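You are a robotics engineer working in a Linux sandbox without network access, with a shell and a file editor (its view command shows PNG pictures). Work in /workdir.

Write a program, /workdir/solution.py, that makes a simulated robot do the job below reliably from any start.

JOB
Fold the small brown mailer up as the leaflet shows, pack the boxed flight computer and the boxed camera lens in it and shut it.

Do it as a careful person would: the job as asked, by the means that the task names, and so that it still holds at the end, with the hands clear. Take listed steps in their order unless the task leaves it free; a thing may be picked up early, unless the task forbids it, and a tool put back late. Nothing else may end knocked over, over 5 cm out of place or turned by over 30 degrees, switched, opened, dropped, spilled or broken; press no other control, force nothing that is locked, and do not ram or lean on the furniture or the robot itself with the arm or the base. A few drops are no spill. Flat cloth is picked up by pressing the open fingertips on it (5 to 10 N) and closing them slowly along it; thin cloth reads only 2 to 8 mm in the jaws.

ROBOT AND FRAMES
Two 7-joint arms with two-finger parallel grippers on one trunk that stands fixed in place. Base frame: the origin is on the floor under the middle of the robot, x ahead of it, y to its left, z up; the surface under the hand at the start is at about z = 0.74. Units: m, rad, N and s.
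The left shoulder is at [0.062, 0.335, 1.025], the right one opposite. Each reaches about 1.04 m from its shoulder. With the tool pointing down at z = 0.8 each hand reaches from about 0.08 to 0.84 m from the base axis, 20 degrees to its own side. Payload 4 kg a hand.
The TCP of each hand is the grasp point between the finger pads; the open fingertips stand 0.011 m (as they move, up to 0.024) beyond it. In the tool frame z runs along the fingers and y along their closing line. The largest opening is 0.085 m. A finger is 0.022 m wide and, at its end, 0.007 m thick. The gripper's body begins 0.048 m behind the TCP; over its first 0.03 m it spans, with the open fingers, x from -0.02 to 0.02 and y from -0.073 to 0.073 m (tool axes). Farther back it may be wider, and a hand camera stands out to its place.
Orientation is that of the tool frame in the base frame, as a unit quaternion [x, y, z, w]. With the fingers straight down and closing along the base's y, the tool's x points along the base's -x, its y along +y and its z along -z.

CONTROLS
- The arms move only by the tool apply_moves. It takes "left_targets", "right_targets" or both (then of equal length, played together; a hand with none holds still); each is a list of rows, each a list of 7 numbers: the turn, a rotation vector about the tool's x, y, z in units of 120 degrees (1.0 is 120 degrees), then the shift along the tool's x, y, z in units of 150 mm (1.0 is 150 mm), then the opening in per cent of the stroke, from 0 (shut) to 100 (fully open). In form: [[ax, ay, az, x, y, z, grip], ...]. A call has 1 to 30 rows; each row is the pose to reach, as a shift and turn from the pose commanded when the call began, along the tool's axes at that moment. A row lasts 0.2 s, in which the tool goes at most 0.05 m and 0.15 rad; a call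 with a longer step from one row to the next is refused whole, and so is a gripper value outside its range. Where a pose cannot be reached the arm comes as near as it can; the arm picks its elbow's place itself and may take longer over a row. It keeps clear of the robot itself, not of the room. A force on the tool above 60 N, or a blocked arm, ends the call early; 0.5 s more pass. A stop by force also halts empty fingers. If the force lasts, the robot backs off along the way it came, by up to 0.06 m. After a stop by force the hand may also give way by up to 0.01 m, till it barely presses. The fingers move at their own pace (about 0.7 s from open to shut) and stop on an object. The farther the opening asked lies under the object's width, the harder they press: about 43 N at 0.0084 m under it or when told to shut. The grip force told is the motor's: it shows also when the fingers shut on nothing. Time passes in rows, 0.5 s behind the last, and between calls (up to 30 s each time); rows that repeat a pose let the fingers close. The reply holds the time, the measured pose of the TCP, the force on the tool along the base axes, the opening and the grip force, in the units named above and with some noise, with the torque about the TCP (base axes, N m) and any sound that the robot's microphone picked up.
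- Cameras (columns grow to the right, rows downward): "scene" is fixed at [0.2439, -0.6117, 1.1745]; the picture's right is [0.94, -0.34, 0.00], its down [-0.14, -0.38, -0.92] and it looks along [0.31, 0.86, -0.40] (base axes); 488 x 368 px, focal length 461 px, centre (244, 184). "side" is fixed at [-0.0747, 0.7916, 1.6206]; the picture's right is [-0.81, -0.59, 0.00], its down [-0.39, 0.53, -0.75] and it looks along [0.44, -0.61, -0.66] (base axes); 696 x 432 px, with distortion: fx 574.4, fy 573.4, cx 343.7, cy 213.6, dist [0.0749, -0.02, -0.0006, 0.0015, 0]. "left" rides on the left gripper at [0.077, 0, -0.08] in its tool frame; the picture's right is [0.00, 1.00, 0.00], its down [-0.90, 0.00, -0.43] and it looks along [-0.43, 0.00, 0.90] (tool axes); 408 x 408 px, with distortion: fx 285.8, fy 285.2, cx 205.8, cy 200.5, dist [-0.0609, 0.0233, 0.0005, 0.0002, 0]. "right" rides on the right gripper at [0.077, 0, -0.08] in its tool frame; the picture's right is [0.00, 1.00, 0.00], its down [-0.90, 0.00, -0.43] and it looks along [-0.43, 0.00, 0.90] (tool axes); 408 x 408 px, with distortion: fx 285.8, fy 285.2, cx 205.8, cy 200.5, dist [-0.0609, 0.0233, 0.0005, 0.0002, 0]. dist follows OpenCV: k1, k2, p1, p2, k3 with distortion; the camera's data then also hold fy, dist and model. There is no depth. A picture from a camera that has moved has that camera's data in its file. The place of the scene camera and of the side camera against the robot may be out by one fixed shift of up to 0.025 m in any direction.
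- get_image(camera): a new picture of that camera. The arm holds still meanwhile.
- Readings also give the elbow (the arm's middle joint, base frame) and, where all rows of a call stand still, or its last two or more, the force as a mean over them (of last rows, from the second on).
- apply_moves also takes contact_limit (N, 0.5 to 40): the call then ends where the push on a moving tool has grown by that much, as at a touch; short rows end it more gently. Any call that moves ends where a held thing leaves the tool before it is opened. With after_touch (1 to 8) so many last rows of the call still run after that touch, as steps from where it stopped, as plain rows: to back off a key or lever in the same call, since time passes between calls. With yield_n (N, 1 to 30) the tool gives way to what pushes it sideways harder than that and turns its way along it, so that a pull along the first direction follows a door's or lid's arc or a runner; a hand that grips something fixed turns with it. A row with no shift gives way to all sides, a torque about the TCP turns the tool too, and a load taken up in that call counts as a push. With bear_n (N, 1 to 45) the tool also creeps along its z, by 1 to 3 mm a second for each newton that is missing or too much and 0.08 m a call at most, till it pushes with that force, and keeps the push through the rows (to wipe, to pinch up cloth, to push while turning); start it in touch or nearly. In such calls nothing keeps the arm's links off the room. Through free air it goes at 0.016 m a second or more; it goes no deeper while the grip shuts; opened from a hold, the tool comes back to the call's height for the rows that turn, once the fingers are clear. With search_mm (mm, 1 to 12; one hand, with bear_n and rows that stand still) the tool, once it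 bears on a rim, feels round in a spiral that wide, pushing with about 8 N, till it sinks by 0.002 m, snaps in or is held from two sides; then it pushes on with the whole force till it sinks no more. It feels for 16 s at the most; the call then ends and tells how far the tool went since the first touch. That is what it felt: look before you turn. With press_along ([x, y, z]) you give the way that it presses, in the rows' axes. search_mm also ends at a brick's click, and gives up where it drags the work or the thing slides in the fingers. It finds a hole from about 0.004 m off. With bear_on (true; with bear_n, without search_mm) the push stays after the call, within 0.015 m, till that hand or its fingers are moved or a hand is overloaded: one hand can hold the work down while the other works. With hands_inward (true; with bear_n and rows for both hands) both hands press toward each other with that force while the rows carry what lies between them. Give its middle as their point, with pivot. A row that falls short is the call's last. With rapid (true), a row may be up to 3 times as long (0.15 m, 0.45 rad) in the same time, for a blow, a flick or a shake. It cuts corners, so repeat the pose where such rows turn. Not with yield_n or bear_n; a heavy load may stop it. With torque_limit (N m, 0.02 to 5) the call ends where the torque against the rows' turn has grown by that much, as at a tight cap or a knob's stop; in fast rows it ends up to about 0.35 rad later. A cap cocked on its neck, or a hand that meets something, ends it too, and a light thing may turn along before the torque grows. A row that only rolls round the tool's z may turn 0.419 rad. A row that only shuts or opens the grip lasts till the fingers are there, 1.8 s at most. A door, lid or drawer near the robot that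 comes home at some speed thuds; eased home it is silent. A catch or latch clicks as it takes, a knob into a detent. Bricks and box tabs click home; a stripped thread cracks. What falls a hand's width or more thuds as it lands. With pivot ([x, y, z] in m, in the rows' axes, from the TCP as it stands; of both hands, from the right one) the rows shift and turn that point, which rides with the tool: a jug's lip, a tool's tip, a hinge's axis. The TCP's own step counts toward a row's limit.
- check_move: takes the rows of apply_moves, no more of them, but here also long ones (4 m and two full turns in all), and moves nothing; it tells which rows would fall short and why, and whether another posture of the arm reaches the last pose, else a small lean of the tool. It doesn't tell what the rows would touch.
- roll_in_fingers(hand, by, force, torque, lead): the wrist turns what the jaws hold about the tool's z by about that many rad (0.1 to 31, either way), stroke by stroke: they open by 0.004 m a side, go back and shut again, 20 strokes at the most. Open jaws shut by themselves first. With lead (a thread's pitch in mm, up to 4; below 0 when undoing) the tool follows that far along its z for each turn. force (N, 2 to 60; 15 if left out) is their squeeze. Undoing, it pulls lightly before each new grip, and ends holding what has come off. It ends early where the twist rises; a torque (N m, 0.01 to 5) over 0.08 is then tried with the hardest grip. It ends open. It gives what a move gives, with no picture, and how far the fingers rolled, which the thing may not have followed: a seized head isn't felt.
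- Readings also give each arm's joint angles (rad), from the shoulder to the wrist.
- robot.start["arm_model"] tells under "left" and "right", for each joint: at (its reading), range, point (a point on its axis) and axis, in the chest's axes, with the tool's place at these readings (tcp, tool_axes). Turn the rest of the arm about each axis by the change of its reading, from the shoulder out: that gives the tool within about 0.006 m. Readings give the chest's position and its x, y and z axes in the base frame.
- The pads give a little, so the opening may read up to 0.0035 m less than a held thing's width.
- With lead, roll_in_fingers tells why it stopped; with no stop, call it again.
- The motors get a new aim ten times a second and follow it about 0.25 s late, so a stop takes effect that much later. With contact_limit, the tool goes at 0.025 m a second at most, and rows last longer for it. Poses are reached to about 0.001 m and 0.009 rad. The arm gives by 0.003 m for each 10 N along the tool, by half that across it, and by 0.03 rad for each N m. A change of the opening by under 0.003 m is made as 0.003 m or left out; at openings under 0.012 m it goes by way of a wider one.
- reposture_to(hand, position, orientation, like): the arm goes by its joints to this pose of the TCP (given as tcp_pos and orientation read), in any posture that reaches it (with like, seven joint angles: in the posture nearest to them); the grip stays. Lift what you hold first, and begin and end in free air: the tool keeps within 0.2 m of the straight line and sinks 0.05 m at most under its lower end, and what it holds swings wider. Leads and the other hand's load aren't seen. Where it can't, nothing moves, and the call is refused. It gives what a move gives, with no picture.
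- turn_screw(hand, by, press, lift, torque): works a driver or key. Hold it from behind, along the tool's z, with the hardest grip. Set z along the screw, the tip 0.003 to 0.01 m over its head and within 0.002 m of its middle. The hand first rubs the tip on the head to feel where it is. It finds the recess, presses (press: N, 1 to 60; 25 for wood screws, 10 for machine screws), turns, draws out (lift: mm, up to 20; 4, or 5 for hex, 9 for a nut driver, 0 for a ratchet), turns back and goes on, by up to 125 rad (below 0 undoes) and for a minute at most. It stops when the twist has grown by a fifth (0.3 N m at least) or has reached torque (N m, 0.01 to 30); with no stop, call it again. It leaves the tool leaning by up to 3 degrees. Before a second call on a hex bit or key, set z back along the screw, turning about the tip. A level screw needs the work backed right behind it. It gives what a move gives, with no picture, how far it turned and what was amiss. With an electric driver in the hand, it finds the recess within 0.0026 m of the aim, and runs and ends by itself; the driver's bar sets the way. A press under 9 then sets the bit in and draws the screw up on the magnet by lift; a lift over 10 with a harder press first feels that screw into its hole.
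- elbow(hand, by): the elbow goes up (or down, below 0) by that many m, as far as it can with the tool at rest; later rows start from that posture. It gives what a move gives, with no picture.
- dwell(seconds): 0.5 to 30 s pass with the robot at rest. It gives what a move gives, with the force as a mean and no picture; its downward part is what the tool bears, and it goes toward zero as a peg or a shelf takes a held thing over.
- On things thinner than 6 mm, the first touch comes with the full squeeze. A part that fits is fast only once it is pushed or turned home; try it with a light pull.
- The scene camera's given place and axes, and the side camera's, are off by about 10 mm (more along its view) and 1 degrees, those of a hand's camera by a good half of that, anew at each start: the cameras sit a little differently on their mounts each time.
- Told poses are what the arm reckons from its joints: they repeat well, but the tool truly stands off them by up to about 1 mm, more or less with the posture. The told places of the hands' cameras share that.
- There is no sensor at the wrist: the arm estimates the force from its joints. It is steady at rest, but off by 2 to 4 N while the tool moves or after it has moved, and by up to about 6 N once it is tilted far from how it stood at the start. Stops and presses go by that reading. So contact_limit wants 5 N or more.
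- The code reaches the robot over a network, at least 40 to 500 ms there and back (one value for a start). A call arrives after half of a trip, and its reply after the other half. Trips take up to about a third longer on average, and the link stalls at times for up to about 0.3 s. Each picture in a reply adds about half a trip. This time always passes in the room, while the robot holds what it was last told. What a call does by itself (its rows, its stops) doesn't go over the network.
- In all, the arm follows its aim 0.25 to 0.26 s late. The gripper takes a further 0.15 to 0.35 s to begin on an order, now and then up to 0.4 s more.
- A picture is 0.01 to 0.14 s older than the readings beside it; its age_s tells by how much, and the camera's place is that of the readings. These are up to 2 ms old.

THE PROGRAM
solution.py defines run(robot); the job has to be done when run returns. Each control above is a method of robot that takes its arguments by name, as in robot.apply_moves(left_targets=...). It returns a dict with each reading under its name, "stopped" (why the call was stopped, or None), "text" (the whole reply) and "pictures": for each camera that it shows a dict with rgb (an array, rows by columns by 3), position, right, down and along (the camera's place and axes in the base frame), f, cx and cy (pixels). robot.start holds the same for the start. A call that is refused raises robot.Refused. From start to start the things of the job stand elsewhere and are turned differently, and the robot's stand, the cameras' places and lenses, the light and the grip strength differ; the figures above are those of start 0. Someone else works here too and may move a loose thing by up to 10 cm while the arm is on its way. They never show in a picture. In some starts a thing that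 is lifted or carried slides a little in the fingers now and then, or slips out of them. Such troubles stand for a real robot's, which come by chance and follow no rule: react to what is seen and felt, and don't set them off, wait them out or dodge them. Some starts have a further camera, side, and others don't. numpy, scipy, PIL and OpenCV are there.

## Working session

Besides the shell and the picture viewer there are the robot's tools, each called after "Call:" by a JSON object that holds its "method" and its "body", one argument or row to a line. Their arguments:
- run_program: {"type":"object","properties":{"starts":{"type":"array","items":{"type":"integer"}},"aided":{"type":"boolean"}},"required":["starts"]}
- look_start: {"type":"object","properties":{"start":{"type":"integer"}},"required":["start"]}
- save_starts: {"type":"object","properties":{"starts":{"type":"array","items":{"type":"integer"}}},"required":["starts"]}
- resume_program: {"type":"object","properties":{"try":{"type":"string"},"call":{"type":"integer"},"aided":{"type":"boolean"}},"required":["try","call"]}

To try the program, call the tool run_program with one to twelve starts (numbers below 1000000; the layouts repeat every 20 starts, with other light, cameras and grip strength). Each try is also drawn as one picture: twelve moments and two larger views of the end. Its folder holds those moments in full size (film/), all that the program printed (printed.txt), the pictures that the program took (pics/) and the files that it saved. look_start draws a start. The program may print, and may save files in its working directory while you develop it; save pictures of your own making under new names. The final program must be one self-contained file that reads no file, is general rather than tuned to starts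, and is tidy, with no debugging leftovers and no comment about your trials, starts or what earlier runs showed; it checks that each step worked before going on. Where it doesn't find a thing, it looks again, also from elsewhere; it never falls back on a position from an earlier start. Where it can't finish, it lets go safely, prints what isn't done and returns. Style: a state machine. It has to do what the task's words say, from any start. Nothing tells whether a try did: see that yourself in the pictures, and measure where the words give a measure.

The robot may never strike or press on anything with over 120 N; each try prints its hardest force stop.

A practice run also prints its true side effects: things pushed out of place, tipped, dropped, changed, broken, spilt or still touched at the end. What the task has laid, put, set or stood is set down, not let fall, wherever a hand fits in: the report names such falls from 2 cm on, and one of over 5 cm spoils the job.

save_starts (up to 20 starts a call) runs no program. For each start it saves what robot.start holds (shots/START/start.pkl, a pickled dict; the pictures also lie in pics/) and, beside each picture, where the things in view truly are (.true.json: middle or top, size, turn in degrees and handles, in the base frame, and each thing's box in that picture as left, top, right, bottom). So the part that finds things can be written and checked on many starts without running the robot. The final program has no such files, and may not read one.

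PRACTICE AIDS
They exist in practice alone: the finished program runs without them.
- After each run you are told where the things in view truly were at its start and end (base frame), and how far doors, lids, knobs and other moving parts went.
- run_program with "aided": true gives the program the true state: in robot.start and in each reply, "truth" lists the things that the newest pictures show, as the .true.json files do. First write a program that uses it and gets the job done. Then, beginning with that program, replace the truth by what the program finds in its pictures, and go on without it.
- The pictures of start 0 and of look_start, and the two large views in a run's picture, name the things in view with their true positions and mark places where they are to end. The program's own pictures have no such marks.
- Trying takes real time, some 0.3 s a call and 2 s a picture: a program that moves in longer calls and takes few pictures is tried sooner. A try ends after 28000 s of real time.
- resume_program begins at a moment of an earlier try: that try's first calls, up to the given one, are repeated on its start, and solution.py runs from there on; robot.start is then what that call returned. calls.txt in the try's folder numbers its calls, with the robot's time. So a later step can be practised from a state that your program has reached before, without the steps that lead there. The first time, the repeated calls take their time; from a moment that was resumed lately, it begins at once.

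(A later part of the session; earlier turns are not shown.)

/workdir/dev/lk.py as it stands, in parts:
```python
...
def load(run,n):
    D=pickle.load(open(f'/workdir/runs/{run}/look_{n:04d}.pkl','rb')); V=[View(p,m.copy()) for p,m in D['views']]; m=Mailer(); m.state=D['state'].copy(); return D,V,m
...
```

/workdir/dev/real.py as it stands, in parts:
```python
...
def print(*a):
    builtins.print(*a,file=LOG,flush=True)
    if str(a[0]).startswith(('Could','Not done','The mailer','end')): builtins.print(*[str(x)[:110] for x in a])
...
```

Call:
{"method": "run_program", "body": {
  "starts": [22,23,24,26,27,29],
  "aided": true
}}

```text
start 22: the program ran to its end; ended at 2265 s after 966 calls; force stops 1, the hardest at 60 N; side effects: return fc was dropped, not set down; return lens was dropped, not set down; boxed flight computer was let fall 9 cm into its place; boxed camera lens was let fall 9 cm into its place; picture: runs/047_start22/film.png
truly, at the start (base frame, m): small brown mailer middle [0.438, -0.057, 0.741], turned -113.0 degrees; boxed flight computer middle [0.532, 0.256, 0.748], turned -153.0 degrees; small brown mailer inside top [0.442, -0.059, 0.743], turned -113.0 degrees; boxed camera lens middle [0.497, -0.3, 0.748], turned 33.0 degrees; small brown mailer left front ear middle [0.406, 0.073, 0.741], turned to -0.0 degrees (shut 90.0, open 0.0); small brown mailer left inner wall middle [0.509, 0.111, 0.741], turned to -0.0 degrees (shut 90.0, open 0.0); small brown mailer left wall top middle [0.497, 0.082, 0.741], turned to -0.0 degrees (shut 90.0, open 0.0); small brown mailer left outer wall middle [0.484, 0.051, 0.741], turned to -0.0 degrees (shut 90.0, open 0.0); small brown mailer right outer wall middle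 [0.392, -0.166, 0.741], turned to -0.0 degrees (shut 90.0, open 0.0); small brown mailer right wall top middle [0.379, -0.196, 0.741], turned to -0.0 degrees (shut 90.0, open 0.0); small brown mailer right back ear middle [0.469, -0.187, 0.741], turned to 0.0 degrees (shut 90.0, open 0.0); small brown mailer right inner wall middle [0.367, -0.226, 0.741], turned to -0.0 degrees (shut 90.0, open 0.0); small brown mailer right front ear middle [0.323, -0.125, 0.741], turned to -0.0 degrees (shut 90.0, open 0.0); small brown mailer left back ear middle [0.553, 0.011, 0.741], turned to 0.0 degrees (shut 90.0, open 0.0); small brown mailer right lid wing middle [0.548, -0.211, 0.741], turned to 0.0 degrees (shut 90.0, open 0.0); small brown mailer front wall middle [0.364, -0.026, 0.741], turned to 0.0 degrees (shut 90.0, open 0.0)
truly, at the end (base frame, m): small brown mailer middle [0.46, 0.005, 0.741], turned -90.0 degrees; boxed flight computer middle [0.448, 0.028, 0.751], turned 180.0 degrees; small brown mailer inside top [0.464, 0.005, 0.743], turned -90.0 degrees; boxed camera lens middle [0.443, -0.04, 0.751], turned -3.0 degrees; small brown mailer left wall top middle [0.46, 0.09, 0.8], turned to 93.2 degrees (shut 90.0, open 0.0); small brown mailer right wall top middle [0.46, -0.08, 0.801], turned to 90.1 degrees (shut 90.0, open 0.0); small brown mailer left lid wing middle [0.458, 0.082, 0.786], turned to 91.2 degrees (shut 90.0, open 0.0); small brown mailer left outer wall middle [0.46, 0.094, 0.771], turned to 89.5 degrees (shut 90.0, open 0.0); small brown mailer left front ear middle [0.431, 0.09, 0.77], turned to 89.4 degrees (shut 90.0, open 0.0); small brown mailer left inner wall middle [0.46, 0.086, 0.771], turned to 86.1 degrees (shut 90.0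, open 0.0); small brown mailer right lid wing middle [0.458, -0.071, 0.786], turned to 93.5 degrees (shut 90.0, open 0.0); small brown mailer right outer wall middle [0.46, -0.083, 0.771], turned to 89.5 degrees (shut 90.0, open 0.0); small brown mailer left back ear middle [0.489, 0.09, 0.769], turned to 89.4 degrees (shut 90.0, open 0.0); small brown mailer right front ear middle [0.43, -0.08, 0.77], turned to 89.4 degrees (shut 90.0, open 0.0); small brown mailer right inner wall middle [0.46, -0.076, 0.772], turned to 89.2 degrees (shut 90.0, open 0.0); small brown mailer right back ear middle [0.488, -0.08, 0.769], turned to 89.4 degrees (shut 90.0, open 0.0)
truly, parts that move: small brown mailer left front ear turns from 90 (shut) to 0 (open) degrees: -0 at the start, -54.5 to 155.1 on the way, 89.4 at the end; small brown mailer left inner wall turns from 90 (shut) to 0 (open) degrees: -0 at the start, -0 to 126.1 on the way, 86.1 at the end; small brown mailer left wall top turns from 90 (shut) to 0 (open) degrees: -0 at the start, -0.2 to 95 on the way, 93.2 at the end; small brown mailer left outer wall turns from 90 (shut) to 0 (open) degrees: -0 at the start, -0.1 to 90.5 on the way, 89.5 at the end; small brown mailer right outer wall turns from 90 (shut) to 0 (open) degrees: -0 at the start, -0.5 to 90.6 on the way, 89.5 at the end; small brown mailer right wall top turns from 90 (shut) to 0 (open) degrees: -0 at the start, -0.3 to 94.7 on the way, 90.1 at the end; small brown mailer right back ear turns from 90 (shut) to 0 (open) degrees: 0 at the start, -46.6 to 152.9 on the way, 89.4 at the end; small brown mailer right inner wall turns from 90 (shut) to 0 (open) degrees: -0 at the start, -0 to 128.9 on the way, 89.2 at the end
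Could not roll over the left wall: the right hand was held up (stopped in row 18 (right hand): the force on th
Could not pack the flight computer: injected drop.
Could not pack the camera lens: injected drop.
Could not shut the lid: injected shut.
Could not shut the lid: the lid stands at 83 degrees.
Could not shut the lid: the lid stands at 83 degrees.
Could not shut the lid: the lid stands at 83 degrees.
Not done: shut the lid.
end 2264.9 real 3704 cpu 122

start 23: the program ran to its end; ended at 1911 s after 822 calls; force stops 0; side effects: return fc was dropped, not set down; return lens was dropped, not set down; boxed flight computer was let fall 8 cm into its place; boxed camera lens was let fall 9 cm into its place; picture: runs/047_start23/film.png
truly, at the start (base frame, m): small brown mailer middle [0.37, 0.0, 0.741], turned -106.0 degrees; boxed flight computer middle [0.482, 0.306, 0.748], turned -77.0 degrees; small brown mailer inside top [0.374, -0.001, 0.743], turned -106.0 degrees; boxed camera lens middle [0.393, -0.278, 0.748], turned -105.0 degrees; small brown mailer right lid wing middle [0.497, -0.14, 0.741], turned to 0.0 degrees (shut 90.0, open 0.0); small brown mailer right back ear middle [0.416, -0.126, 0.741], turned to 0.0 degrees (shut 90.0, open 0.0); small brown mailer lid middle [0.524, -0.045, 0.741], turned to -0.0 degrees (shut 90.0, open 0.0); small brown mailer tuck flap middle [0.597, -0.067, 0.741], turned to -0.0 degrees (shut 90.0, open 0.0); small brown mailer right wall top middle [0.328, -0.145, 0.741], turned to -0.0 degrees (shut 90.0, open 0.0); small brown mailer right inner wall middle [0.319, -0.176, 0.741], turned to -0.0 degrees (shut 90.0, open 0.0); small brown mailer right outer wall middle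 [0.337, -0.114, 0.741], turned to -0.0 degrees (shut 90.0, open 0.0); small brown mailer back wall middle [0.448, -0.023, 0.741], turned to -0.0 degrees (shut 90.0, open 0.0); small brown mailer left wall top middle [0.412, 0.144, 0.741], turned to -0.0 degrees (shut 90.0, open 0.0); small brown mailer left inner wall middle [0.421, 0.175, 0.741], turned to -0.0 degrees (shut 90.0, open 0.0); small brown mailer left outer wall middle [0.403, 0.113, 0.741], turned to -0.0 degrees (shut 90.0, open 0.0); small brown mailer left back ear middle [0.476, 0.08, 0.741], turned to 0.0 degrees (shut 90.0, open 0.0)
truly, at the end (base frame, m): small brown mailer middle [0.466, 0.18, 0.741], turned -90.0 degrees; boxed flight computer middle [0.452, 0.233, 0.751], turned -180.0 degrees; small brown mailer inside top [0.47, 0.18, 0.743], turned -90.0 degrees; boxed camera lens middle [0.448, 0.156, 0.751], turned -2.0 degrees; small brown mailer tuck flap middle [0.504, 0.181, 0.922], turned to 32.2 degrees (shut 90.0, open 0.0); small brown mailer left lid wing middle [0.517, 0.279, 0.851], turned to 0.1 degrees (shut 90.0, open 0.0); small brown mailer left wall top middle [0.465, 0.265, 0.801], turned to 84.5 degrees (shut 90.0, open 0.0); small brown mailer lid middle [0.518, 0.181, 0.85], turned to 0.3 degrees (shut 90.0, open 0.0); small brown mailer left front ear middle [0.436, 0.265, 0.77], turned to 89.4 degrees (shut 90.0, open 0.0); small brown mailer left outer wall middle [0.465, 0.269, 0.771], turned to 89.5 degrees (shut 90.0, open 0.0); small brown mailer left inner wall middle [0.465, 0.262, 0.772], turned to 94.8 degrees (shut 90.0, open 0.0); small brown mailer left back ear middle [0.494, 0.266, 0.77], turned to 89.4 degrees (shut 90.0, open 0.0); small brown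 mailer front wall middle [0.414, 0.18, 0.771], turned to 89.6 degrees (shut 90.0, open 0.0); small brown mailer back wall middle [0.517, 0.181, 0.771], turned to 89.6 degrees (shut 90.0, open 0.0); small brown mailer right lid wing middle [0.518, 0.082, 0.851], turned to 1.0 degrees (shut 90.0, open 0.0); small brown mailer right wall top middle [0.466, 0.095, 0.8], turned to 93.5 degrees (shut 90.0, open 0.0)
truly, parts that move: small brown mailer right lid wing turns from 90 (shut) to 0 (open) degrees: 0 at the start, 0 to 1.2 on the way, 1 at the end; small brown mailer right back ear turns from 90 (shut) to 0 (open) degrees: 0 at the start, -40.1 to 150.8 on the way, 89.4 at the end; small brown mailer lid turns from 90 (shut) to 0 (open) degrees: -0 at the start, -2.9 to 9.6 on the way, 0.3 at the end; small brown mailer tuck flap turns from 90 (shut) to 0 (open) degrees: -0 at the start, -0 to 106.2 on the way, 32.2 at the end; small brown mailer right wall top turns from 90 (shut) to 0 (open) degrees: -0 at the start, -0.2 to 95 on the way, 93.5 at the end; small brown mailer right inner wall turns from 90 (shut) to 0 (open) degrees: -0 at the start, -0 to 128.6 on the way, 85.8 at the end; small brown mailer right outer wall turns from 90 (shut) to 0 (open) degrees: -0 at the start, -0.1 to 90.6 on the way, 89.5 at the end; small brown mailer back wall turns from 90 (shut) to 0 (open) degrees: -0 at the start, -0.1 to 151.4 on the way, 89.6 at the end
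Could not raise the lid off the table: the boxed camera lens is not in the fingers.
Could not pack the flight computer: injected drop.
Could not pack the camera lens: injected drop.
Could not turn in the lid's left wing: the left hand was held up (out of reach).
Could not turn in the lid's left wing: the left hand was held up (out of reach).
Could not turn in the lid's left wing: the left hand was held up (out of reach).
Could not turn in the lid's left wing: the left hand was held up (out of reach).
Not done: turn in the lid's left wing, turn in the lid's right wing, crease the tuck, shut the lid.
end 1911.1 real 2680 cpu 115

start 24: the program ran to its end; ended at 1896 s after 788 calls; force stops 0; side effects: return fc was dropped, not set down; return lens was dropped, not set down; boxed flight computer was let fall 9 cm into its place; boxed camera lens was let fall 8 cm into its place; picture: runs/047_start24/film.png
truly, at the start (base frame, m): small brown mailer middle [0.469, -0.171, 0.741], turned -65.0 degrees; boxed flight computer middle [0.512, 0.182, 0.748], turned 27.0 degrees; small brown mailer inside top [0.473, -0.169, 0.743], turned -65.0 degrees; boxed camera lens middle [0.523, -0.445, 0.748], turned 163.0 degrees; small brown mailer left inner wall middle [0.391, -0.006, 0.741], turned to -0.0 degrees (shut 90.0, open 0.0); small brown mailer left wall top middle [0.405, -0.034, 0.741], turned to -0.0 degrees (shut 90.0, open 0.0); small brown mailer left outer wall middle [0.419, -0.064, 0.741], turned to -0.0 degrees (shut 90.0, open 0.0); small brown mailer left front ear middle [0.351, -0.108, 0.741], turned to -0.0 degrees (shut 90.0, open 0.0); small brown mailer left back ear middle [0.495, -0.04, 0.741], turned to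 0.0 degrees (shut 90.0, open 0.0); small brown mailer right inner wall middle [0.548, -0.336, 0.741], turned to -0.0 degrees (shut 90.0, open 0.0); small brown mailer right front ear middle [0.444, -0.302, 0.741], turned to -0.0 degrees (shut 90.0, open 0.0); small brown mailer right wall top middle [0.534, -0.307, 0.741], turned to -0.0 degrees (shut 90.0, open 0.0); small brown mailer right outer wall middle [0.52, -0.277, 0.741], turned to -0.0 degrees (shut 90.0, open 0.0); small brown mailer left lid wing middle [0.572, -0.013, 0.741], turned to 0.0 degrees (shut 90.0, open 0.0); small brown mailer front wall middle [0.396, -0.205, 0.741], turned to 0.0 degrees (shut 90.0, open 0.0); small brown mailer back wall middle [0.543, -0.136, 0.741], turned to -0.0 degrees (shut 90.0, open 0.0)
truly, at the end (base frame, m): small brown mailer middle [0.466, 0.167, 0.741], turned -91.0 degrees; boxed flight computer middle [0.454, 0.183, 0.751], turned -1.0 degrees; small brown mailer inside top [0.47, 0.167, 0.743], turned -91.0 degrees; boxed camera lens middle [0.449, 0.144, 0.762], turned 179.0 degrees; small brown mailer tuck flap middle [0.506, 0.166, 0.923], turned to 30.8 degrees (shut 90.0, open 0.0); small brown mailer left lid wing middle [0.52, 0.264, 0.851], turned to 0.1 degrees (shut 90.0, open 0.0); small brown mailer left wall top middle [0.467, 0.252, 0.801], turned to 81.8 degrees (shut 90.0, open 0.0); small brown mailer lid middle [0.518, 0.166, 0.85], turned to -0.1 degrees (shut 90.0, open 0.0); small brown mailer left front ear middle [0.438, 0.252, 0.77], turned to 89.4 degrees (shut 90.0, open 0.0); small brown mailer left outer wall middle [0.467, 0.255, 0.771], turned to 89.6 degrees (shut 90.0, open 0.0); small brown mailer left inner wall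 middle [0.467, 0.248, 0.773], turned to 97.4 degrees (shut 90.0, open 0.0); small brown mailer left back ear middle [0.496, 0.251, 0.77], turned to 89.4 degrees (shut 90.0, open 0.0); small brown mailer front wall middle [0.414, 0.167, 0.771], turned to 89.6 degrees (shut 90.0, open 0.0); small brown mailer back wall middle [0.518, 0.166, 0.771], turned to 89.6 degrees (shut 90.0, open 0.0); small brown mailer right lid wing middle [0.517, 0.068, 0.851], turned to 0.1 degrees (shut 90.0, open 0.0); small brown mailer right wall top middle [0.465, 0.081, 0.8], turned to 93.4 degrees (shut 90.0, open 0.0)
truly, parts that move: small brown mailer left inner wall turns from 90 (shut) to 0 (open) degrees: -0 at the start, -0 to 125.2 on the way, 97.4 at the end; small brown mailer left wall top turns from 90 (shut) to 0 (open) degrees: -0 at the start, -0.2 to 91.3 on the way, 81.8 at the end; small brown mailer left outer wall turns from 90 (shut) to 0 (open) degrees: -0 at the start, -0.1 to 90.6 on the way, 89.6 at the end; small brown mailer left front ear turns from 90 (shut) to 0 (open) degrees: -0 at the start, -50.3 to 151 on the way, 89.4 at the end; small brown mailer left back ear turns from 90 (shut) to 0 (open) degrees: 0 at the start, -40.1 to 149.9 on the way, 89.4 at the end; small brown mailer right inner wall turns from 90 (shut) to 0 (open) degrees: -0 at the start, -0 to 127.6 on the way, 85.9 at the end; small brown mailer right front ear turns from 90 (shut) to 0 (open) degrees: -0 at the start, -50.3 to 154.3 on the way, 89.4 at the end; small brown mailer right wall top turns from 90 (shut) to 0 (open) degrees: -0 at the start, -0.5 to 95 on the way, 93.4 at the end
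Could not pack the flight computer: injected drop.
Could not pack the camera lens: injected drop.
Could not turn in the lid's left wing: the left hand was held up (out of reach).
Could not turn in the lid's left wing: the left hand was held up (out of reach).
Could not turn in the lid's left wing: the left hand was held up (out of reach).
Could not turn in the lid's left wing: the left hand was held up (out of reach).
Not done: turn in the lid's left wing, turn in the lid's right wing, crease the tuck, shut the lid.
end 1895.6 real 2685 cpu 106

start 26: the program ran to its end; ended at 1733 s after 746 calls; force stops 0; side effects: return fc was dropped, not set down; return lens was dropped, not set down; boxed flight computer was let fall 8 cm into its place; boxed camera lens was let fall 8 cm into its place; picture: runs/047_start26/film.png
truly, at the start (base frame, m): small brown mailer middle [0.428, 0.009, 0.741], turned -82.0 degrees; boxed flight computer middle [0.388, 0.304, 0.748], turned -28.0 degrees; small brown mailer inside top [0.432, 0.01, 0.743], turned -82.0 degrees; boxed camera lens middle [0.397, -0.291, 0.748], turned 134.0 degrees; small brown mailer left back ear middle [0.493, 0.126, 0.741], turned to 0.0 degrees (shut 90.0, open 0.0); small brown mailer right inner wall middle [0.452, -0.172, 0.741], turned to -0.0 degrees (shut 90.0, open 0.0); small brown mailer left lid wing middle [0.574, 0.128, 0.741], turned to 0.0 degrees (shut 90.0, open 0.0); small brown mailer left inner wall middle [0.404, 0.19, 0.741], turned to -0.0 degrees (shut 90.0, open 0.0); small brown mailer left wall top middle [0.408, 0.159, 0.741], turned to -0.0 degrees (shut 90.0, open 0.0); small brown mailer right wall top middle [0.448, -0.14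, 0.741], turned to -0.0 degrees (shut 90.0, open 0.0); small brown mailer left outer wall middle [0.412, 0.126, 0.741], turned to -0.0 degrees (shut 90.0, open 0.0); small brown mailer right outer wall middle [0.444, -0.108, 0.741], turned to -0.0 degrees (shut 90.0, open 0.0); small brown mailer right back ear middle [0.521, -0.087, 0.741], turned to 0.0 degrees (shut 90.0, open 0.0); small brown mailer back wall middle [0.508, 0.02, 0.741], turned to -0.0 degrees (shut 90.0, open 0.0); small brown mailer right front ear middle [0.364, -0.108, 0.741], turned to -0.0 degrees (shut 90.0, open 0.0); small brown mailer lid middle [0.587, 0.031, 0.741], turned to -0.0 degrees (shut 90.0, open 0.0)
truly, at the end (base frame, m): small brown mailer middle [0.474, 0.187, 0.741], turned -95.0 degrees; boxed flight computer middle [0.465, 0.241, 0.751], turned 175.0 degrees; small brown mailer inside top [0.478, 0.186, 0.743], turned -95.0 degrees; boxed camera lens middle [0.452, 0.162, 0.751], turned -8.0 degrees; small brown mailer tuck flap middle [0.512, 0.184, 0.922], turned to 31.4 degrees (shut 90.0, open 0.0); small brown mailer left lid wing middle [0.533, 0.281, 0.851], turned to 0.2 degrees (shut 90.0, open 0.0); small brown mailer left wall top middle [0.48, 0.272, 0.8], turned to 92.1 degrees (shut 90.0, open 0.0); small brown mailer lid middle [0.525, 0.183, 0.85], turned to -0.0 degrees (shut 90.0, open 0.0); small brown mailer left front ear middle [0.451, 0.274, 0.77], turned to 89.4 degrees (shut 90.0, open 0.0); small brown mailer left outer wall middle [0.481, 0.275, 0.771], turned to 89.5 degrees (shut 90.0, open 0.0); small brown mailer left inner wall middle [0.48, 0.268, 0.772], turned to 87.2 degrees (shut 90.0, open 0.0); small brown mailer left back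 ear middle [0.509, 0.269, 0.77], turned to 89.4 degrees (shut 90.0, open 0.0); small brown mailer front wall middle [0.422, 0.191, 0.771], turned to 89.7 degrees (shut 90.0, open 0.0); small brown mailer back wall middle [0.525, 0.183, 0.771], turned to 89.7 degrees (shut 90.0, open 0.0); small brown mailer right lid wing middle [0.518, 0.084, 0.851], turned to -0.3 degrees (shut 90.0, open 0.0); small brown mailer right wall top middle [0.467, 0.102, 0.8], turned to 93.4 degrees (shut 90.0, open 0.0)
truly, parts that move: small brown mailer left back ear turns from 90 (shut) to 0 (open) degrees: 0 at the start, -35.6 to 148.7 on the way, 89.4 at the end; small brown mailer right inner wall turns from 90 (shut) to 0 (open) degrees: -0 at the start, -0.6 to 130.1 on the way, 85.9 at the end; small brown mailer left lid wing turns from 90 (shut) to 0 (open) degrees: 0 at the start, 0 to 0.7 on the way, 0.2 at the end; small brown mailer left inner wall turns from 90 (shut) to 0 (open) degrees: -0 at the start, -0 to 126.2 on the way, 87.2 at the end; small brown mailer left wall top turns from 90 (shut) to 0 (open) degrees: -0 at the start, -0.2 to 95 on the way, 92.1 at the end; small brown mailer right wall top turns from 90 (shut) to 0 (open) degrees: -0 at the start, -0.6 to 94.9 on the way, 93.4 at the end; small brown mailer left outer wall turns from 90 (shut) to 0 (open) degrees: -0 at the start, -0.1 to 90.5 on the way, 89.5 at the end; small brown mailer right outer wall turns from 90 (shut) to 0 (open) degrees: -0 at the start, -0.2 to 90.5 on the way, 89.5 at the end
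Could not pack the flight computer: injected drop.
Could not pack the camera lens: injected drop.
Could not turn in the lid's left wing: the left hand was held up (out of reach).
Could not turn in the lid's left wing: the left hand was held up (out of reach).
Could not turn in the lid's left wing: the left hand was held up (out of reach).
Could not turn in the lid's left wing: the left hand was held up (out of reach).
Not done: turn in the lid's left wing, turn in the lid's right wing, crease the tuck, shut the lid.
end 1732.6 real 2635 cpu 102

start 27: the program ran to its end; ended at 1972 s after 821 calls; force stops 0; side effects: return fc was dropped, not set down; return lens was dropped, not set down; boxed flight computer was let fall 9 cm into its place; boxed camera lens was let fall 8 cm into its place; picture: runs/047_start27/film.png
truly, at the start (base frame, m): small brown mailer middle [0.37, 0.044, 0.741], turned -91.0 degrees; boxed flight computer middle [0.373, 0.339, 0.748], turned 91.0 degrees; small brown mailer inside top [0.374, 0.044, 0.743], turned -91.0 degrees; boxed camera lens middle [0.363, -0.263, 0.748], turned -75.0 degrees; small brown mailer left back ear middle [0.452, 0.149, 0.741], turned to 0.0 degrees (shut 90.0, open 0.0); small brown mailer left lid wing middle [0.533, 0.138, 0.741], turned to 0.0 degrees (shut 90.0, open 0.0); small brown mailer left inner wall middle [0.374, 0.227, 0.741], turned to -0.0 degrees (shut 90.0, open 0.0); small brown mailer left wall top middle [0.374, 0.195, 0.741], turned to -0.0 degrees (shut 90.0, open 0.0); small brown mailer left outer wall middle [0.373, 0.162, 0.741], turned to -0.0 degrees (shut 90.0, open 0.0); small brown mailer right inner wall middle [0.365, -0.139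, 0.741], turned to -0.0 degrees (shut 90.0, open 0.0); small brown mailer right wall top middle [0.366, -0.107, 0.741], turned to -0.0 degrees (shut 90.0, open 0.0); small brown mailer right back ear middle [0.447, -0.066, 0.741], turned to 0.0 degrees (shut 90.0, open 0.0); small brown mailer right outer wall middle [0.367, -0.074, 0.741], turned to -0.0 degrees (shut 90.0, open 0.0); small brown mailer back wall middle [0.451, 0.042, 0.741], turned to -0.0 degrees (shut 90.0, open 0.0); small brown mailer lid middle [0.53, 0.04, 0.741], turned to -0.0 degrees (shut 90.0, open 0.0); small brown mailer right lid wing middle [0.528, -0.059, 0.741], turned to 0.0 degrees (shut 90.0, open 0.0)
truly, at the end (base frame, m): small brown mailer middle [0.462, 0.18, 0.741], turned -91.0 degrees; boxed flight computer middle [0.45, 0.233, 0.751], turned -1.0 degrees; small brown mailer inside top [0.466, 0.18, 0.743], turned -91.0 degrees; boxed camera lens middle [0.448, 0.156, 0.751], turned 176.0 degrees; small brown mailer tuck flap middle [0.5, 0.179, 0.922], turned to 31.5 degrees (shut 90.0, open 0.0); small brown mailer left lid wing middle [0.516, 0.277, 0.851], turned to 0.1 degrees (shut 90.0, open 0.0); small brown mailer left wall top middle [0.464, 0.265, 0.801], turned to 85.5 degrees (shut 90.0, open 0.0); small brown mailer lid middle [0.514, 0.179, 0.85], turned to 0.6 degrees (shut 90.0, open 0.0); small brown mailer left front ear middle [0.435, 0.265, 0.77], turned to 89.4 degrees (shut 90.0, open 0.0); small brown mailer left outer wall middle [0.464, 0.268, 0.771], turned to 89.5 degrees (shut 90.0, open 0.0); small brown mailer left inner wall middle [0.464, 0.261, 0.772], turned to 93.8 degrees (shut 90.0, open 0.0); small brown mailer left back ear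 middle [0.493, 0.264, 0.77], turned to 89.4 degrees (shut 90.0, open 0.0); small brown mailer front wall middle [0.411, 0.181, 0.771], turned to 89.7 degrees (shut 90.0, open 0.0); small brown mailer back wall middle [0.514, 0.179, 0.771], turned to 89.7 degrees (shut 90.0, open 0.0); small brown mailer right lid wing middle [0.512, 0.08, 0.851], turned to 0.1 degrees (shut 90.0, open 0.0); small brown mailer right wall top middle [0.461, 0.095, 0.8], turned to 93.5 degrees (shut 90.0, open 0.0)
truly, parts that move: small brown mailer left back ear turns from 90 (shut) to 0 (open) degrees: 0 at the start, -36.1 to 150.9 on the way, 89.4 at the end; small brown mailer left lid wing turns from 90 (shut) to 0 (open) degrees: 0 at the start, 0 to 0.8 on the way, 0.1 at the end; small brown mailer left inner wall turns from 90 (shut) to 0 (open) degrees: -0 at the start, -0 to 125.9 on the way, 93.8 at the end; small brown mailer left wall top turns from 90 (shut) to 0 (open) degrees: -0 at the start, -0.2 to 95.4 on the way, 85.5 at the end; small brown mailer left outer wall turns from 90 (shut) to 0 (open) degrees: -0 at the start, -0.1 to 90.5 on the way, 89.5 at the end; small brown mailer right inner wall turns from 90 (shut) to 0 (open) degrees: -0 at the start, -0 to 128.5 on the way, 85.8 at the end; small brown mailer right wall top turns from 90 (shut) to 0 (open) degrees: -0 at the start, -0.2 to 95.2 on the way, 93.5 at the end; small brown mailer right back ear turns from 90 (shut) to 0 (open) degrees: 0 at the start, -36.1 to 150.9 on the way, 89.4 at the end
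Could not fold up the back wall: the boxed camera lens is not in the fingers.
Could not pack the flight computer: injected drop.
Could not pack the camera lens: injected drop.
Could not turn in the lid's left wing: the left hand was held up (out of reach).
Could not turn in the lid's left wing: the left hand was held up (out of reach).
Could not turn in the lid's left wing: the left hand was held up (out of reach).
Could not turn in the lid's left wing: the left hand was held up (out of reach).
Not done: turn in the lid's left wing, turn in the lid's right wing, crease the tuck, shut the lid.
end 1971.7 real 3049 cpu 118

start 29: the program ran to its end; ended at 1889 s after 823 calls; force stops 0; side effects: return fc was dropped, not set down; return lens was dropped, not set down; boxed flight computer was let fall 9 cm into its place; boxed camera lens was let fall 9 cm into its place; picture: runs/047_start29/film.png
truly, at the start (base frame, m): small brown mailer middle [0.439, -0.08, 0.741], turned 22.0 degrees; boxed flight computer middle [0.465, 0.26, 0.748], turned 2.0 degrees; small brown mailer inside top [0.437, -0.076, 0.743], turned 22.0 degrees; boxed camera lens middle [0.397, -0.323, 0.748], turned -8.0 degrees; small brown mailer right lid wing middle [0.471, 0.106, 0.741], turned to 0.0 degrees (shut 90.0, open 0.0); small brown mailer right back ear middle [0.509, 0.034, 0.741], turned to 0.0 degrees (shut 90.0, open 0.0); small brown mailer tuck flap middle [0.352, 0.14, 0.741], turned to -0.0 degrees (shut 90.0, open 0.0); small brown mailer lid middle [0.38, 0.069, 0.741], turned to -0.0 degrees (shut 90.0, open 0.0); small brown mailer front wall middle [0.469, -0.155, 0.741], turned to 0.0 degrees (shut 90.0, open 0.0); small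 brown mailer back wall middle [0.409, -0.004, 0.741], turned to -0.0 degrees (shut 90.0, open 0.0); small brown mailer left front ear middle [0.368, -0.194, 0.741], turned to -0.0 degrees (shut 90.0, open 0.0); small brown mailer right wall top middle [0.579, -0.024, 0.741], turned to -0.0 degrees (shut 90.0, open 0.0); small brown mailer right inner wall middle [0.609, -0.013, 0.741], turned to -0.0 degrees (shut 90.0, open 0.0); small brown mailer right outer wall middle [0.549, -0.037, 0.741], turned to -0.0 degrees (shut 90.0, open 0.0); small brown mailer right front ear middle [0.568, -0.114, 0.741], turned to -0.0 degrees (shut 90.0, open 0.0); small brown mailer left lid wing middle [0.288, 0.033, 0.741], turned to 0.0 degrees (shut 90.0, open 0.0)
truly, at the end (base frame, m): small brown mailer middle [0.468, 0.235, 0.741], turned -94.0 degrees; boxed flight computer middle [0.458, 0.267, 0.751], turned -4.0 degrees; small brown mailer inside top [0.472, 0.235, 0.743], turned -94.0 degrees; boxed camera lens middle [0.446, 0.192, 0.751], turned 171.0 degrees; small brown mailer tuck flap middle [0.506, 0.232, 0.922], turned to 32.1 degrees (shut 90.0, open 0.0); small brown mailer left lid wing middle [0.526, 0.33, 0.851], turned to 0.2 degrees (shut 90.0, open 0.0); small brown mailer lid middle [0.519, 0.232, 0.85], turned to 0.3 degrees (shut 90.0, open 0.0); small brown mailer left wall top middle [0.473, 0.32, 0.8], turned to 92.7 degrees (shut 90.0, open 0.0); small brown mailer left front ear middle [0.444, 0.322, 0.77], turned to 89.4 degrees (shut 90.0, open 0.0); small brown mailer left inner wall middle [0.473, 0.316, 0.772], turned to 86.6 degrees (shut 90.0, open 0.0); small brown mailer left outer wall middle [0.474, 0.323, 0.771], turned to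 89.5 degrees (shut 90.0, open 0.0); small brown mailer front wall middle [0.416, 0.239, 0.771], turned to 89.8 degrees (shut 90.0, open 0.0); small brown mailer left back ear middle [0.502, 0.318, 0.77], turned to 89.4 degrees (shut 90.0, open 0.0); small brown mailer right lid wing middle [0.513, 0.133, 0.851], turned to 0.1 degrees (shut 90.0, open 0.0); small brown mailer right wall top middle [0.462, 0.15, 0.8], turned to 93.4 degrees (shut 90.0, open 0.0); small brown mailer back wall middle [0.519, 0.232, 0.771], turned to 89.7 degrees (shut 90.0, open 0.0)
truly, parts that move: small brown mailer right lid wing turns from 90 (shut) to 0 (open) degrees: 0 at the start, 0 to 0.3 on the way, 0.1 at the end; small brown mailer right back ear turns from 90 (shut) to 0 (open) degrees: 0 at the start, -38 to 152.4 on the way, 89.4 at the end; small brown mailer tuck flap turns from 90 (shut) to 0 (open) degrees: -0 at the start, -0 to 107.2 on the way, 32.1 at the end; small brown mailer lid turns from 90 (shut) to 0 (open) degrees: -0 at the start, -2.3 to 9.9 on the way, 0.3 at the end; small brown mailer front wall turns from 90 (shut) to 0 (open) degrees: 0 at the start, 0 to 153.6 on the way, 89.8 at the end; small brown mailer back wall turns from 90 (shut) to 0 (open) degrees: -0 at the start, -0.1 to 150.9 on the way, 89.7 at the end; small brown mailer left front ear turns from 90 (shut) to 0 (open) degrees: -0 at the start, -54.1 to 156.4 on the way, 89.4 at the end; small brown mailer right wall top turns from 90 (shut) to 0 (open) degrees: -0 at the start, -0.2 to 95.1 on the way, 93.4 at the end
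Could not pack the flight computer: injected drop.
Could not pack the camera lens: injected drop.
Could not turn in the lid's left wing: the left hand was held up (out of reach).
Could not turn in the lid's left wing: the left hand was held up (out of reach).
Could not turn in the lid's left wing: the left hand was held up (out of reach).
Could not turn in the lid's left wing: the left hand was held up (out of reach).
Not done: turn in the lid's left wing, turn in the lid's right wing, crease the tuck, shut the lid.
end 1888.9 real 2919 cpu 113
```

```bash
cd /workdir; sed -n '/== PACK_COMP/,$p' runs/047_start23/log.txt | cut -c1-150 | head -75
```

```text
== PACK_COMPUTER call 503 t1195.2 real 1864 cpu 76
509 pick blue [557. 360. 102.] err [-2.1  1.2 -0.4]
513   grip [ 88 369   9] F[-1 -1 -2] w52 oF[0 2 2]
INJ drop at 51
Could not pack the flight computer: injected drop.
518   failed  box[-1  2  0] bw90 fw90 t32
544 look [463  -7  -1] err [ 0.6 -0.8  0. ] q0.66  
549   spot [-10.  54.]  box[-1  1  0] bw90 fw90 t32
       true blue [-14.  54.] 11 -1
557   drawn [ -9 -35  22] F[ 1  2 10] w0 oF[-1  0  2] box[  0 -86   1] bw90 fw90
564 look [463 -93   1] err [-0.  -0.5  0.6] q0.68  
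568   spot [-10.  54.]  box[ 0  0 -1] bw90 fw90 t32
       true blue [-13.  54.] 11 0
576   drawn [ -7 -35  22] F[1 1 9] w0 oF[-1  1  2] box[  6 -85   2] bw90 fw90
    577 left lag False [-3.7 -0.7 -4.4]
581 look [ 468 -177    4] err [0.5 1.1 1. ] q0.52  
585   spot [-10.  53.]  box[ 0 -1 -1] fw90 t32
       true blue [-13.  52.] 11 4
593   drawn [-10 -35  22] F[ 0  3 10] w0 oF[0 0 0] box[  7 -87   0] bw90 fw90
    594 left lag False [-0.2 -0.1 -6.9]
598 look [ 476 -263    5] err [0.6 1.4 0.9] q0.60  
== PACK_LENS call 598 t1411.4 real 2097 cpu 82
606 look [ 477 -262    4] err [ 1.8  1.5 -0.3] q0.58  
618 look [463  -3   1] err [-0.2 -1.8  0.6] q0.44  
621 pick red [ 302. -252.   77.] err [ 0.8  2.1 -0.2]
625   grip [-164 -248   10] F[2 0 0] w46 oF[ 2  2 -1]
INJ drop at 26
    629 heard: thud
Could not pack the camera lens: injected drop.
630   failed  box[ 0  2 -1] bw90 fw90 t32
651 look [463  -1  -1] err [ 0.1 -0.2 -0.6] q0.66  
656   spot [-16. -25.]  box[0 0 1] bw90 fw90 t32
       true blue [-14.  53.] 11 0
       true red [-18. -24.] 11 -3
663   drawn [-13  37  23] F[ 1 -2  8] w0 oF[4 0 0] box[ 2 62  1] bw90 fw90
    664 right lag False [-3.7 -0.  -3.8]
668 look [465  59   0] err [-0.1 -2.3 -0. ] q0.70  
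672   spot [-16. -23.]  box[0 2 0] bw90 fw90 t32
       true blue [-14.  55.] 11 0
       true red [-18. -23.] 11 -3
678   drawn [-15  37  23] F[-2 -2  9] w0 oF[ 3  1 -2] box[ 0 61  0] bw90 fw90
    679 right lag False [-1.8 -0.3 -5.6]
683 look [465 118   0] err [-0.4 -1.5  0.2] q0.68  
687   spot [-15. -23.]  box[0 2 0] bw90 fw90 t32
       true blue [-13.  56.] 11 1
       true red [-18. -22.] 11 -2
696   drawn [-15  36  23] F[ 1 -3  8] w0 oF[ 2  0 -1] box[ 1 62  0] bw90 fw90
    697 right lag False [ 0.2 -0.7 -6.7]
701 look [466 178   0] err [-0.5 -2.1  0.3] q0.67  
== LEFT_WING call 701 t1615.0 real 2360 cpu 89
    705 left awkward 19.54 31.65
    708 left short 3 8 clock: 1632.3
left_tcp_pos: [0.4167, 0.2617, 0.9292]
left_orientation: [-0.003, 0.946, 0.002, 0.323]
left_force: [0.2, -1.9, -0.7]
left_moment: [0.11, -0.29, 0.26]
left_grip_width: 0.0325
left_grasp_f
Could not turn in the lid's left wing: the left hand was held up (out of reach).
709   failed  box[0 2 0] bw90 fw90 t32
736 look [466 180   0] err [-0.4  0.1  0. ] q0.68   lw-1/0
== LEFT_WING call 736 t1691.0 real 2444 cpu 97
    739 left awkward 19.84 26.4
    742 left short 3 9 clock: 1712.5
left_tcp_pos: [0.4174, 0.2641, 0.9297]
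left_orientation: [0.0, 0.946, 0.0, 0.324]
left_force: [-0.3, -1.0, -0.2]
left_moment: [0.14, -0.18, 0.18]
left_grip_width: 0.0325
left_grasp_force
Could not turn in the lid's left wing: the left hand was held up (out of reach).
743   failed  box[0 0 0] bw90 fw90 t32
771 look [465 180   0] err [-0.7  0.2 -0. ] q0.67   lw-1/0
== LEFT_WING call 771 t1778.5 real 2539 cpu 105
    775 left awkward 19.95 26.48
```

```bash
cd /workdir; head -1 runs/047_start22/log.txt; sed -n '/== LEFT_WALL/,/== RIGHT_EARS/p' runs/047_start22/log.txt | sed -E 's/(lbe|lfe|rbe|rfe)-?[0-9]+ ?//g' | cut -c1-170 | head -24;  sed -n '/== SHUT/,$p' runs/047_start22/log.txt | cut -c1-150 | head -40
```

```text
INJ LEFT_WALL LEFT_WING {'PACK_COMPUTER': 29.970240874176273, 'PACK_LENS': 52.045641143219214}
== LEFT_WALL call 256 t601.3 real 1000 cpu 44
INJ slide
    261 stopped stopped in row 18 (right hand): the force on the tool passed its limit at 60 N (the readings are from after th
Could not roll over the left wall: the right hand was held up (stopped in row 18 (right hand): the force on the tool passed its limit at 60 N (the readings are from after
262   failed  box[-1 -1  0] 
291 look [470  -1   1] err [ 0.3 -1.1 -0.1] q0.57   low0/0
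== LEFT_WALL call 291 t694.4 real 1138 cpu 54
298 look [470  -1   1] err [ 0.2 -0.7  0.1] q0.55   t27/64
306   push [  1 215  -1] F[ 1 11  0] w85 oF[-3 -5 39]
312   crank60 [  1 161  56] F[ 0  2 -1] w86 oF[-2 -5 39] box[1 1 0] bw83 fw84 liw84 lwt5 
316 look [470   2   1] err [-1.   0.6  0.3] q0.56   liw43/41
321   rise [  1 105  73] F[2 2 0] w0 oF[-2 -3 38] box[ 1 -1  0] bw83 fw84 liw64 low69 lwt7 
325   in [30 81 27] F[-7 -1  6] w16 oF[ 0 -2 37] box[ 3  0 -1] bw83 fw84 liw126 low90 lwt44 
328   shut [31 84 25] F[-3  1  2] w9 oF[ 0 -2 37] box[ 3  0 -1] bw83 fw84 liw120 low90 lwt59 
335   shut20 [32 80 16] F[-4  1 16] w19 oF[ 0 -2 37] box[ 3  0 -1] bw83 fw84 liw97 low90 lwt73 
    336 heard: click
339   shut28 [33 84 15] F[-4  7 27] w10 oF[ 1 -1 36] box[ 3  0 -1] bw88 fw88 liw88 low90 lwt93 
346 look [476  -2   0] err [ 1.4  1.5 -0. ] q0.54   t27/64 low90/90
== RIGHT_EARS call 346 t819.0 real 1375 cpu 58
== SHUT call 728 t1696.6 real 2763 cpu 94
    730 right refused [-0.6  0.5 -1.1  1.5 -2.7 -1.5  1.1]
736 look [465  -6   0] err [ 0.5 -1.4 -0.7] q0.62  
739   wedge [ 23   0 146] F[3 1 0] w31 oF[ 2 -1 -2] box[0 0 1] bw90 fw90 lw91 rw94 t116
INJ open wedge
Could not shut the lid: injected shut.
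747   failed  box[-98   0   0] bw91 lw91 rw94 t65
776 look [368  -7   0] err [ 0.5 -1.2  0.2] q0.67   l4
== SHUT call 776 t1824.6 real 2942 cpu 104
787 look [367  -5   0] err [-0.3  1.1  0.3] q0.61  
797 look [460  -1   0] err [-1.9 -0.5  0.2] q0.72  
804 look [462  -2   0] err [ 0.2 -1.5  0.1] q0.66  
807   wedge [ 20   0 144] F[ 2 -2  1] w31 oF[ 3  0 -2] box[1 0 1] bw90 fw90 l3 lw91 rw94 t117
810   swung [-38   0  73] F[0 1 4] w32 oF[ 4 -1 -2] box[ 3 -1  0] bw91 fw90 l62 lw91 rw94 t114
813   pressed [-23   1  70] F[ 4 -2  8] w48 oF[ 3 -1 -1] box[ 1 -1  0] bw91 fw89 l82 lw91 rw94 t97
819   home [-37   0  72] F[ 1 -2 15] w0 oF[ 3 -1 -1] box[0 0 0] bw90 fw89 l83 lw91 rw94 t96
826 look [462  -3   0] err [-0.1 -0.1  0.3] q0.67   l83
Could not shut the lid: the lid stands at 83 degrees.
827   failed  box[0 0 0] lw91 rw94
854 look [461  -3   0] err [-1.2 -0.2  0. ] q0.72   l83
== SHUT call 854 t2016.5 real 3221 cpu 113
862 look [462  -4   0] err [-0.5 -0.5 -0.2] q0.60   t79/96
871 look [463  -3   0] err [ 1.4 -0.4 -0.2] q0.54   t87/96
874   wedge [-35   0  88] F[2 0 2] w31 oF[ 0  3 38] box[-1 -1  0] bw90 fw89 l82 lw91 rw94 t97
876   swung [-39   1  76] F[-1 -1  7] w32 oF[ 0  3 37] box[-1 -1  0] fw89 l83 lw91 rw94 t96
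879   pressed [-23   1  69] F[4 1 8] w48 oF[ 1  3 38] box[-1 -1 -1] fw89 l82 lw91 rw94 t97
885   home [-38   0  72] F[ 0 -2 16] w0 oF[ 2  2 37] box[-1 -1 -1] fw90 l83 lw91 rw94 t96
894 look [460   2   0] err [ 0.2 -0.4  0.4] q0.69   l83
Could not shut the lid: the lid stands at 83 degrees.
895   failed  box[0 0 0] lw91 rw94
925 look [459   1   0] err [-0.8 -0.6 -0.2] q0.73   l83
== SHUT call 925 t2175.6 real 3504 cpu 119
    928 left lag False [2.7 0.2 0. ]
932 look [460   1  -1] err [-0.5 -1.  -0.5] q0.61   t80/96
940 look [461   1   0] err [ 1.  -1.2  0.1] q0.54   t80/97
943   wedge [-34   0  89] F[0 1 0] w31 oF[-1  4 37] box[-1  0  0] bw90 fw90 l82 lw91 rw94 t97
945   swung [-38   0  76] F[ 1 -1  7] w31 oF[-1  4 37] box[-1  0 -1] fw90 l82 lw91 rw94 t96
948   pressed [-22   0  69] F[ 4 -1  7] w48 oF[ 0  4 37] box[-1  0 -1] fw90 l82 lw91 rw94 t97
954   home [-38   0  72] F[ 1 -3 16] w0 oF[ 0  4 37] box[ 0  0 -1] fw90 l83 lw91 rw94 t96
961 look [460   4   1] err [-0.3 -0.6  0.6] q0.68   l83
```

```bash
cd /workdir; cat > /tmp/t.py <<'E'
import pickle,glob,sys
for r in sys.argv[1:]:
    out=[];last=None
    for f in sorted(glob.glob(f'/workdir/runs/{r}/look_*.pkl')):
        D=pickle.load(open(f,'rb')); A=D['A']
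        c=tuple(round(A[k]) if k in A else None for k in('lwt','rwt'))
        if (c[0] or 0)>30 and c!=last: out.append(f"{int(f[-8:-4])}{D['step'][:1]+D['step'].split('_')[-1][:3]}:{c[0]}/{c[1]}"); last=c
    print(r,' '.join(out))
E
python3 /tmp/t.py 047_start{22,23,24,26,27,29} 046_start{10,11,12,13}; head -qn1 runs/047_start{23,24,26,27,29}/log.txt; sed -n '/== LEFT_WALL/,/== PACK_COMP/p' runs/047_start24/log.txt | grep -E "shut|heard|INJ|==|stopped" | sed -E 's/(lbe|lfe|rbe|rfe|bw|fw)-?[0-9]+ ?//g' | cut -c1-150
```

```text
047_start22 346LWAL:95/None 380RWAL:95/1 418RWAL:94/94 511PCOM:94/93 531PLEN:92/93 641LWIN:91/93 661LWIN:89/93 687LWIN:89/91 728TTUC:88/91 776SSHU:87/90 797SSHU:86/90 871SSHU:94/90 894SSHU:93/90 940SSHU:94/90 961SSHU:93/90
047_start23 372LWAL:95/None 389REAR:94/None 402REAR:92/0 410REAR:92/None 422REAR:91/0 429REAR:91/None 449REAR:90/None 464RWAL:89/0 503RWAL:86/94 618PLEN:84/94
047_start24 345LWAL:91/None 358REAR:90/None 368REAR:88/0 377REAR:88/None 389REAR:87/0 396REAR:87/None 419REAR:86/None 435RWAL:86/0 475RWAL:83/94 586PLEN:82/93
047_start26 346LWAL:95/None 382RWAL:95/1 419RWAL:94/94 532PLEN:92/94 604PLEN:92/93
047_start27 353LWAL:95/None 398RWAL:92/0 405RWAL:92/None 417RWAL:90/0 423RWAL:90/None 440RWAL:90/0 479RWAL:87/95 544PCOM:87/94 597PLEN:86/94
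047_start29 415LWAL:95/None 449RWAL:94/1 489RWAL:94/95 526PCOM:94/94 580PCOM:94/93 602PLEN:93/93
046_start10 309LWAL:95/None 347RWAL:94/0 385RWAL:94/94 468LWIN:94/92 488RWIN:93/92 507TTUC:91/92
046_start11 306LWAL:94/None 335LWAL:94/0 342REAR:94/None 364REAR:93/None 380RWAL:93/0 418RWAL:90/94 503LWIN:90/92 541TTUC:88/92
046_start12 294LWAL:95/None 328RWAL:94/1 366RWAL:93/93 448LWIN:93/91 468RWIN:92/91 488TTUC:91/91
046_start13 341LWAL:95/None 377RWAL:95/0 414RWAL:94/94 501LWIN:94/92 544TTUC:92/92
INJ LEFT_EARS RIGHT_EARS {'PACK_COMPUTER': 58.93692438355806, 'PACK_LENS': 28.442284418189878}
INJ LEFT_WALL RIGHT_EARS {'PACK_COMPUTER': 22.624203370578602, 'PACK_LENS': 14.935212835161035}
INJ BACK_WALL SHUT {'PACK_COMPUTER': 61.76735559092426, 'PACK_LENS': 29.02868814661891}
INJ BACK_WALL RIGHT_WALL {'PACK_COMPUTER': 54.815289533087665, 'PACK_LENS': 32.4780554756859}
INJ LEFT_EARS LEFT_WING {'PACK_COMPUTER': 39.01153039713053, 'PACK_LENS': 55.496553788847095}
== LEFT_WALL call 247 t610.4 real 952 cpu 42
INJ slide
327   shut [34 84 26] F[4 5 6] w9 oF[-1 -3 38] box[ 8 -1 -3] liw120 low90 lwt59 
334   shut20 [33 84 16] F[ 3  4 24] w10 oF[ 0 -3 37] box[ 8 -1 -3] liw110 low90 lwt70 
    336 heard: click
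338   shut28 [34 84 14] F[-1  7 27] w10 oF[ 1 -2 35] box[ 9 -1 -3] liw93 low90 lwt87 
== RIGHT_EARS call 345 t833.9 real 1345 cpu 51
INJ drag
== RIGHT_WALL call 419 t1023.7 real 1618 cpu 62
447   shut [ 31 -85  27] F[-5 -1  6] w10 oF[ 9 -1  4] box[9 1 2] liw95 low90 lwt85 riw121 row90 rwt59
454   shut20 [ 34 -86  16] F[-2  0 18] w10 oF[ 2 -1  5] box[3 0 0] liw96 low90 lwt85 riw110 row90 rwt70
    455 heard: click
458   shut28 [ 34 -86  14] F[-3 -4 27] w10 oF[3 0 6] box[3 0 0] liw96 low90 lwt84 riw87 row90 rwt93
== PACK_COMPUTER call 475 t1150.9 real 1851 cpu 65
```

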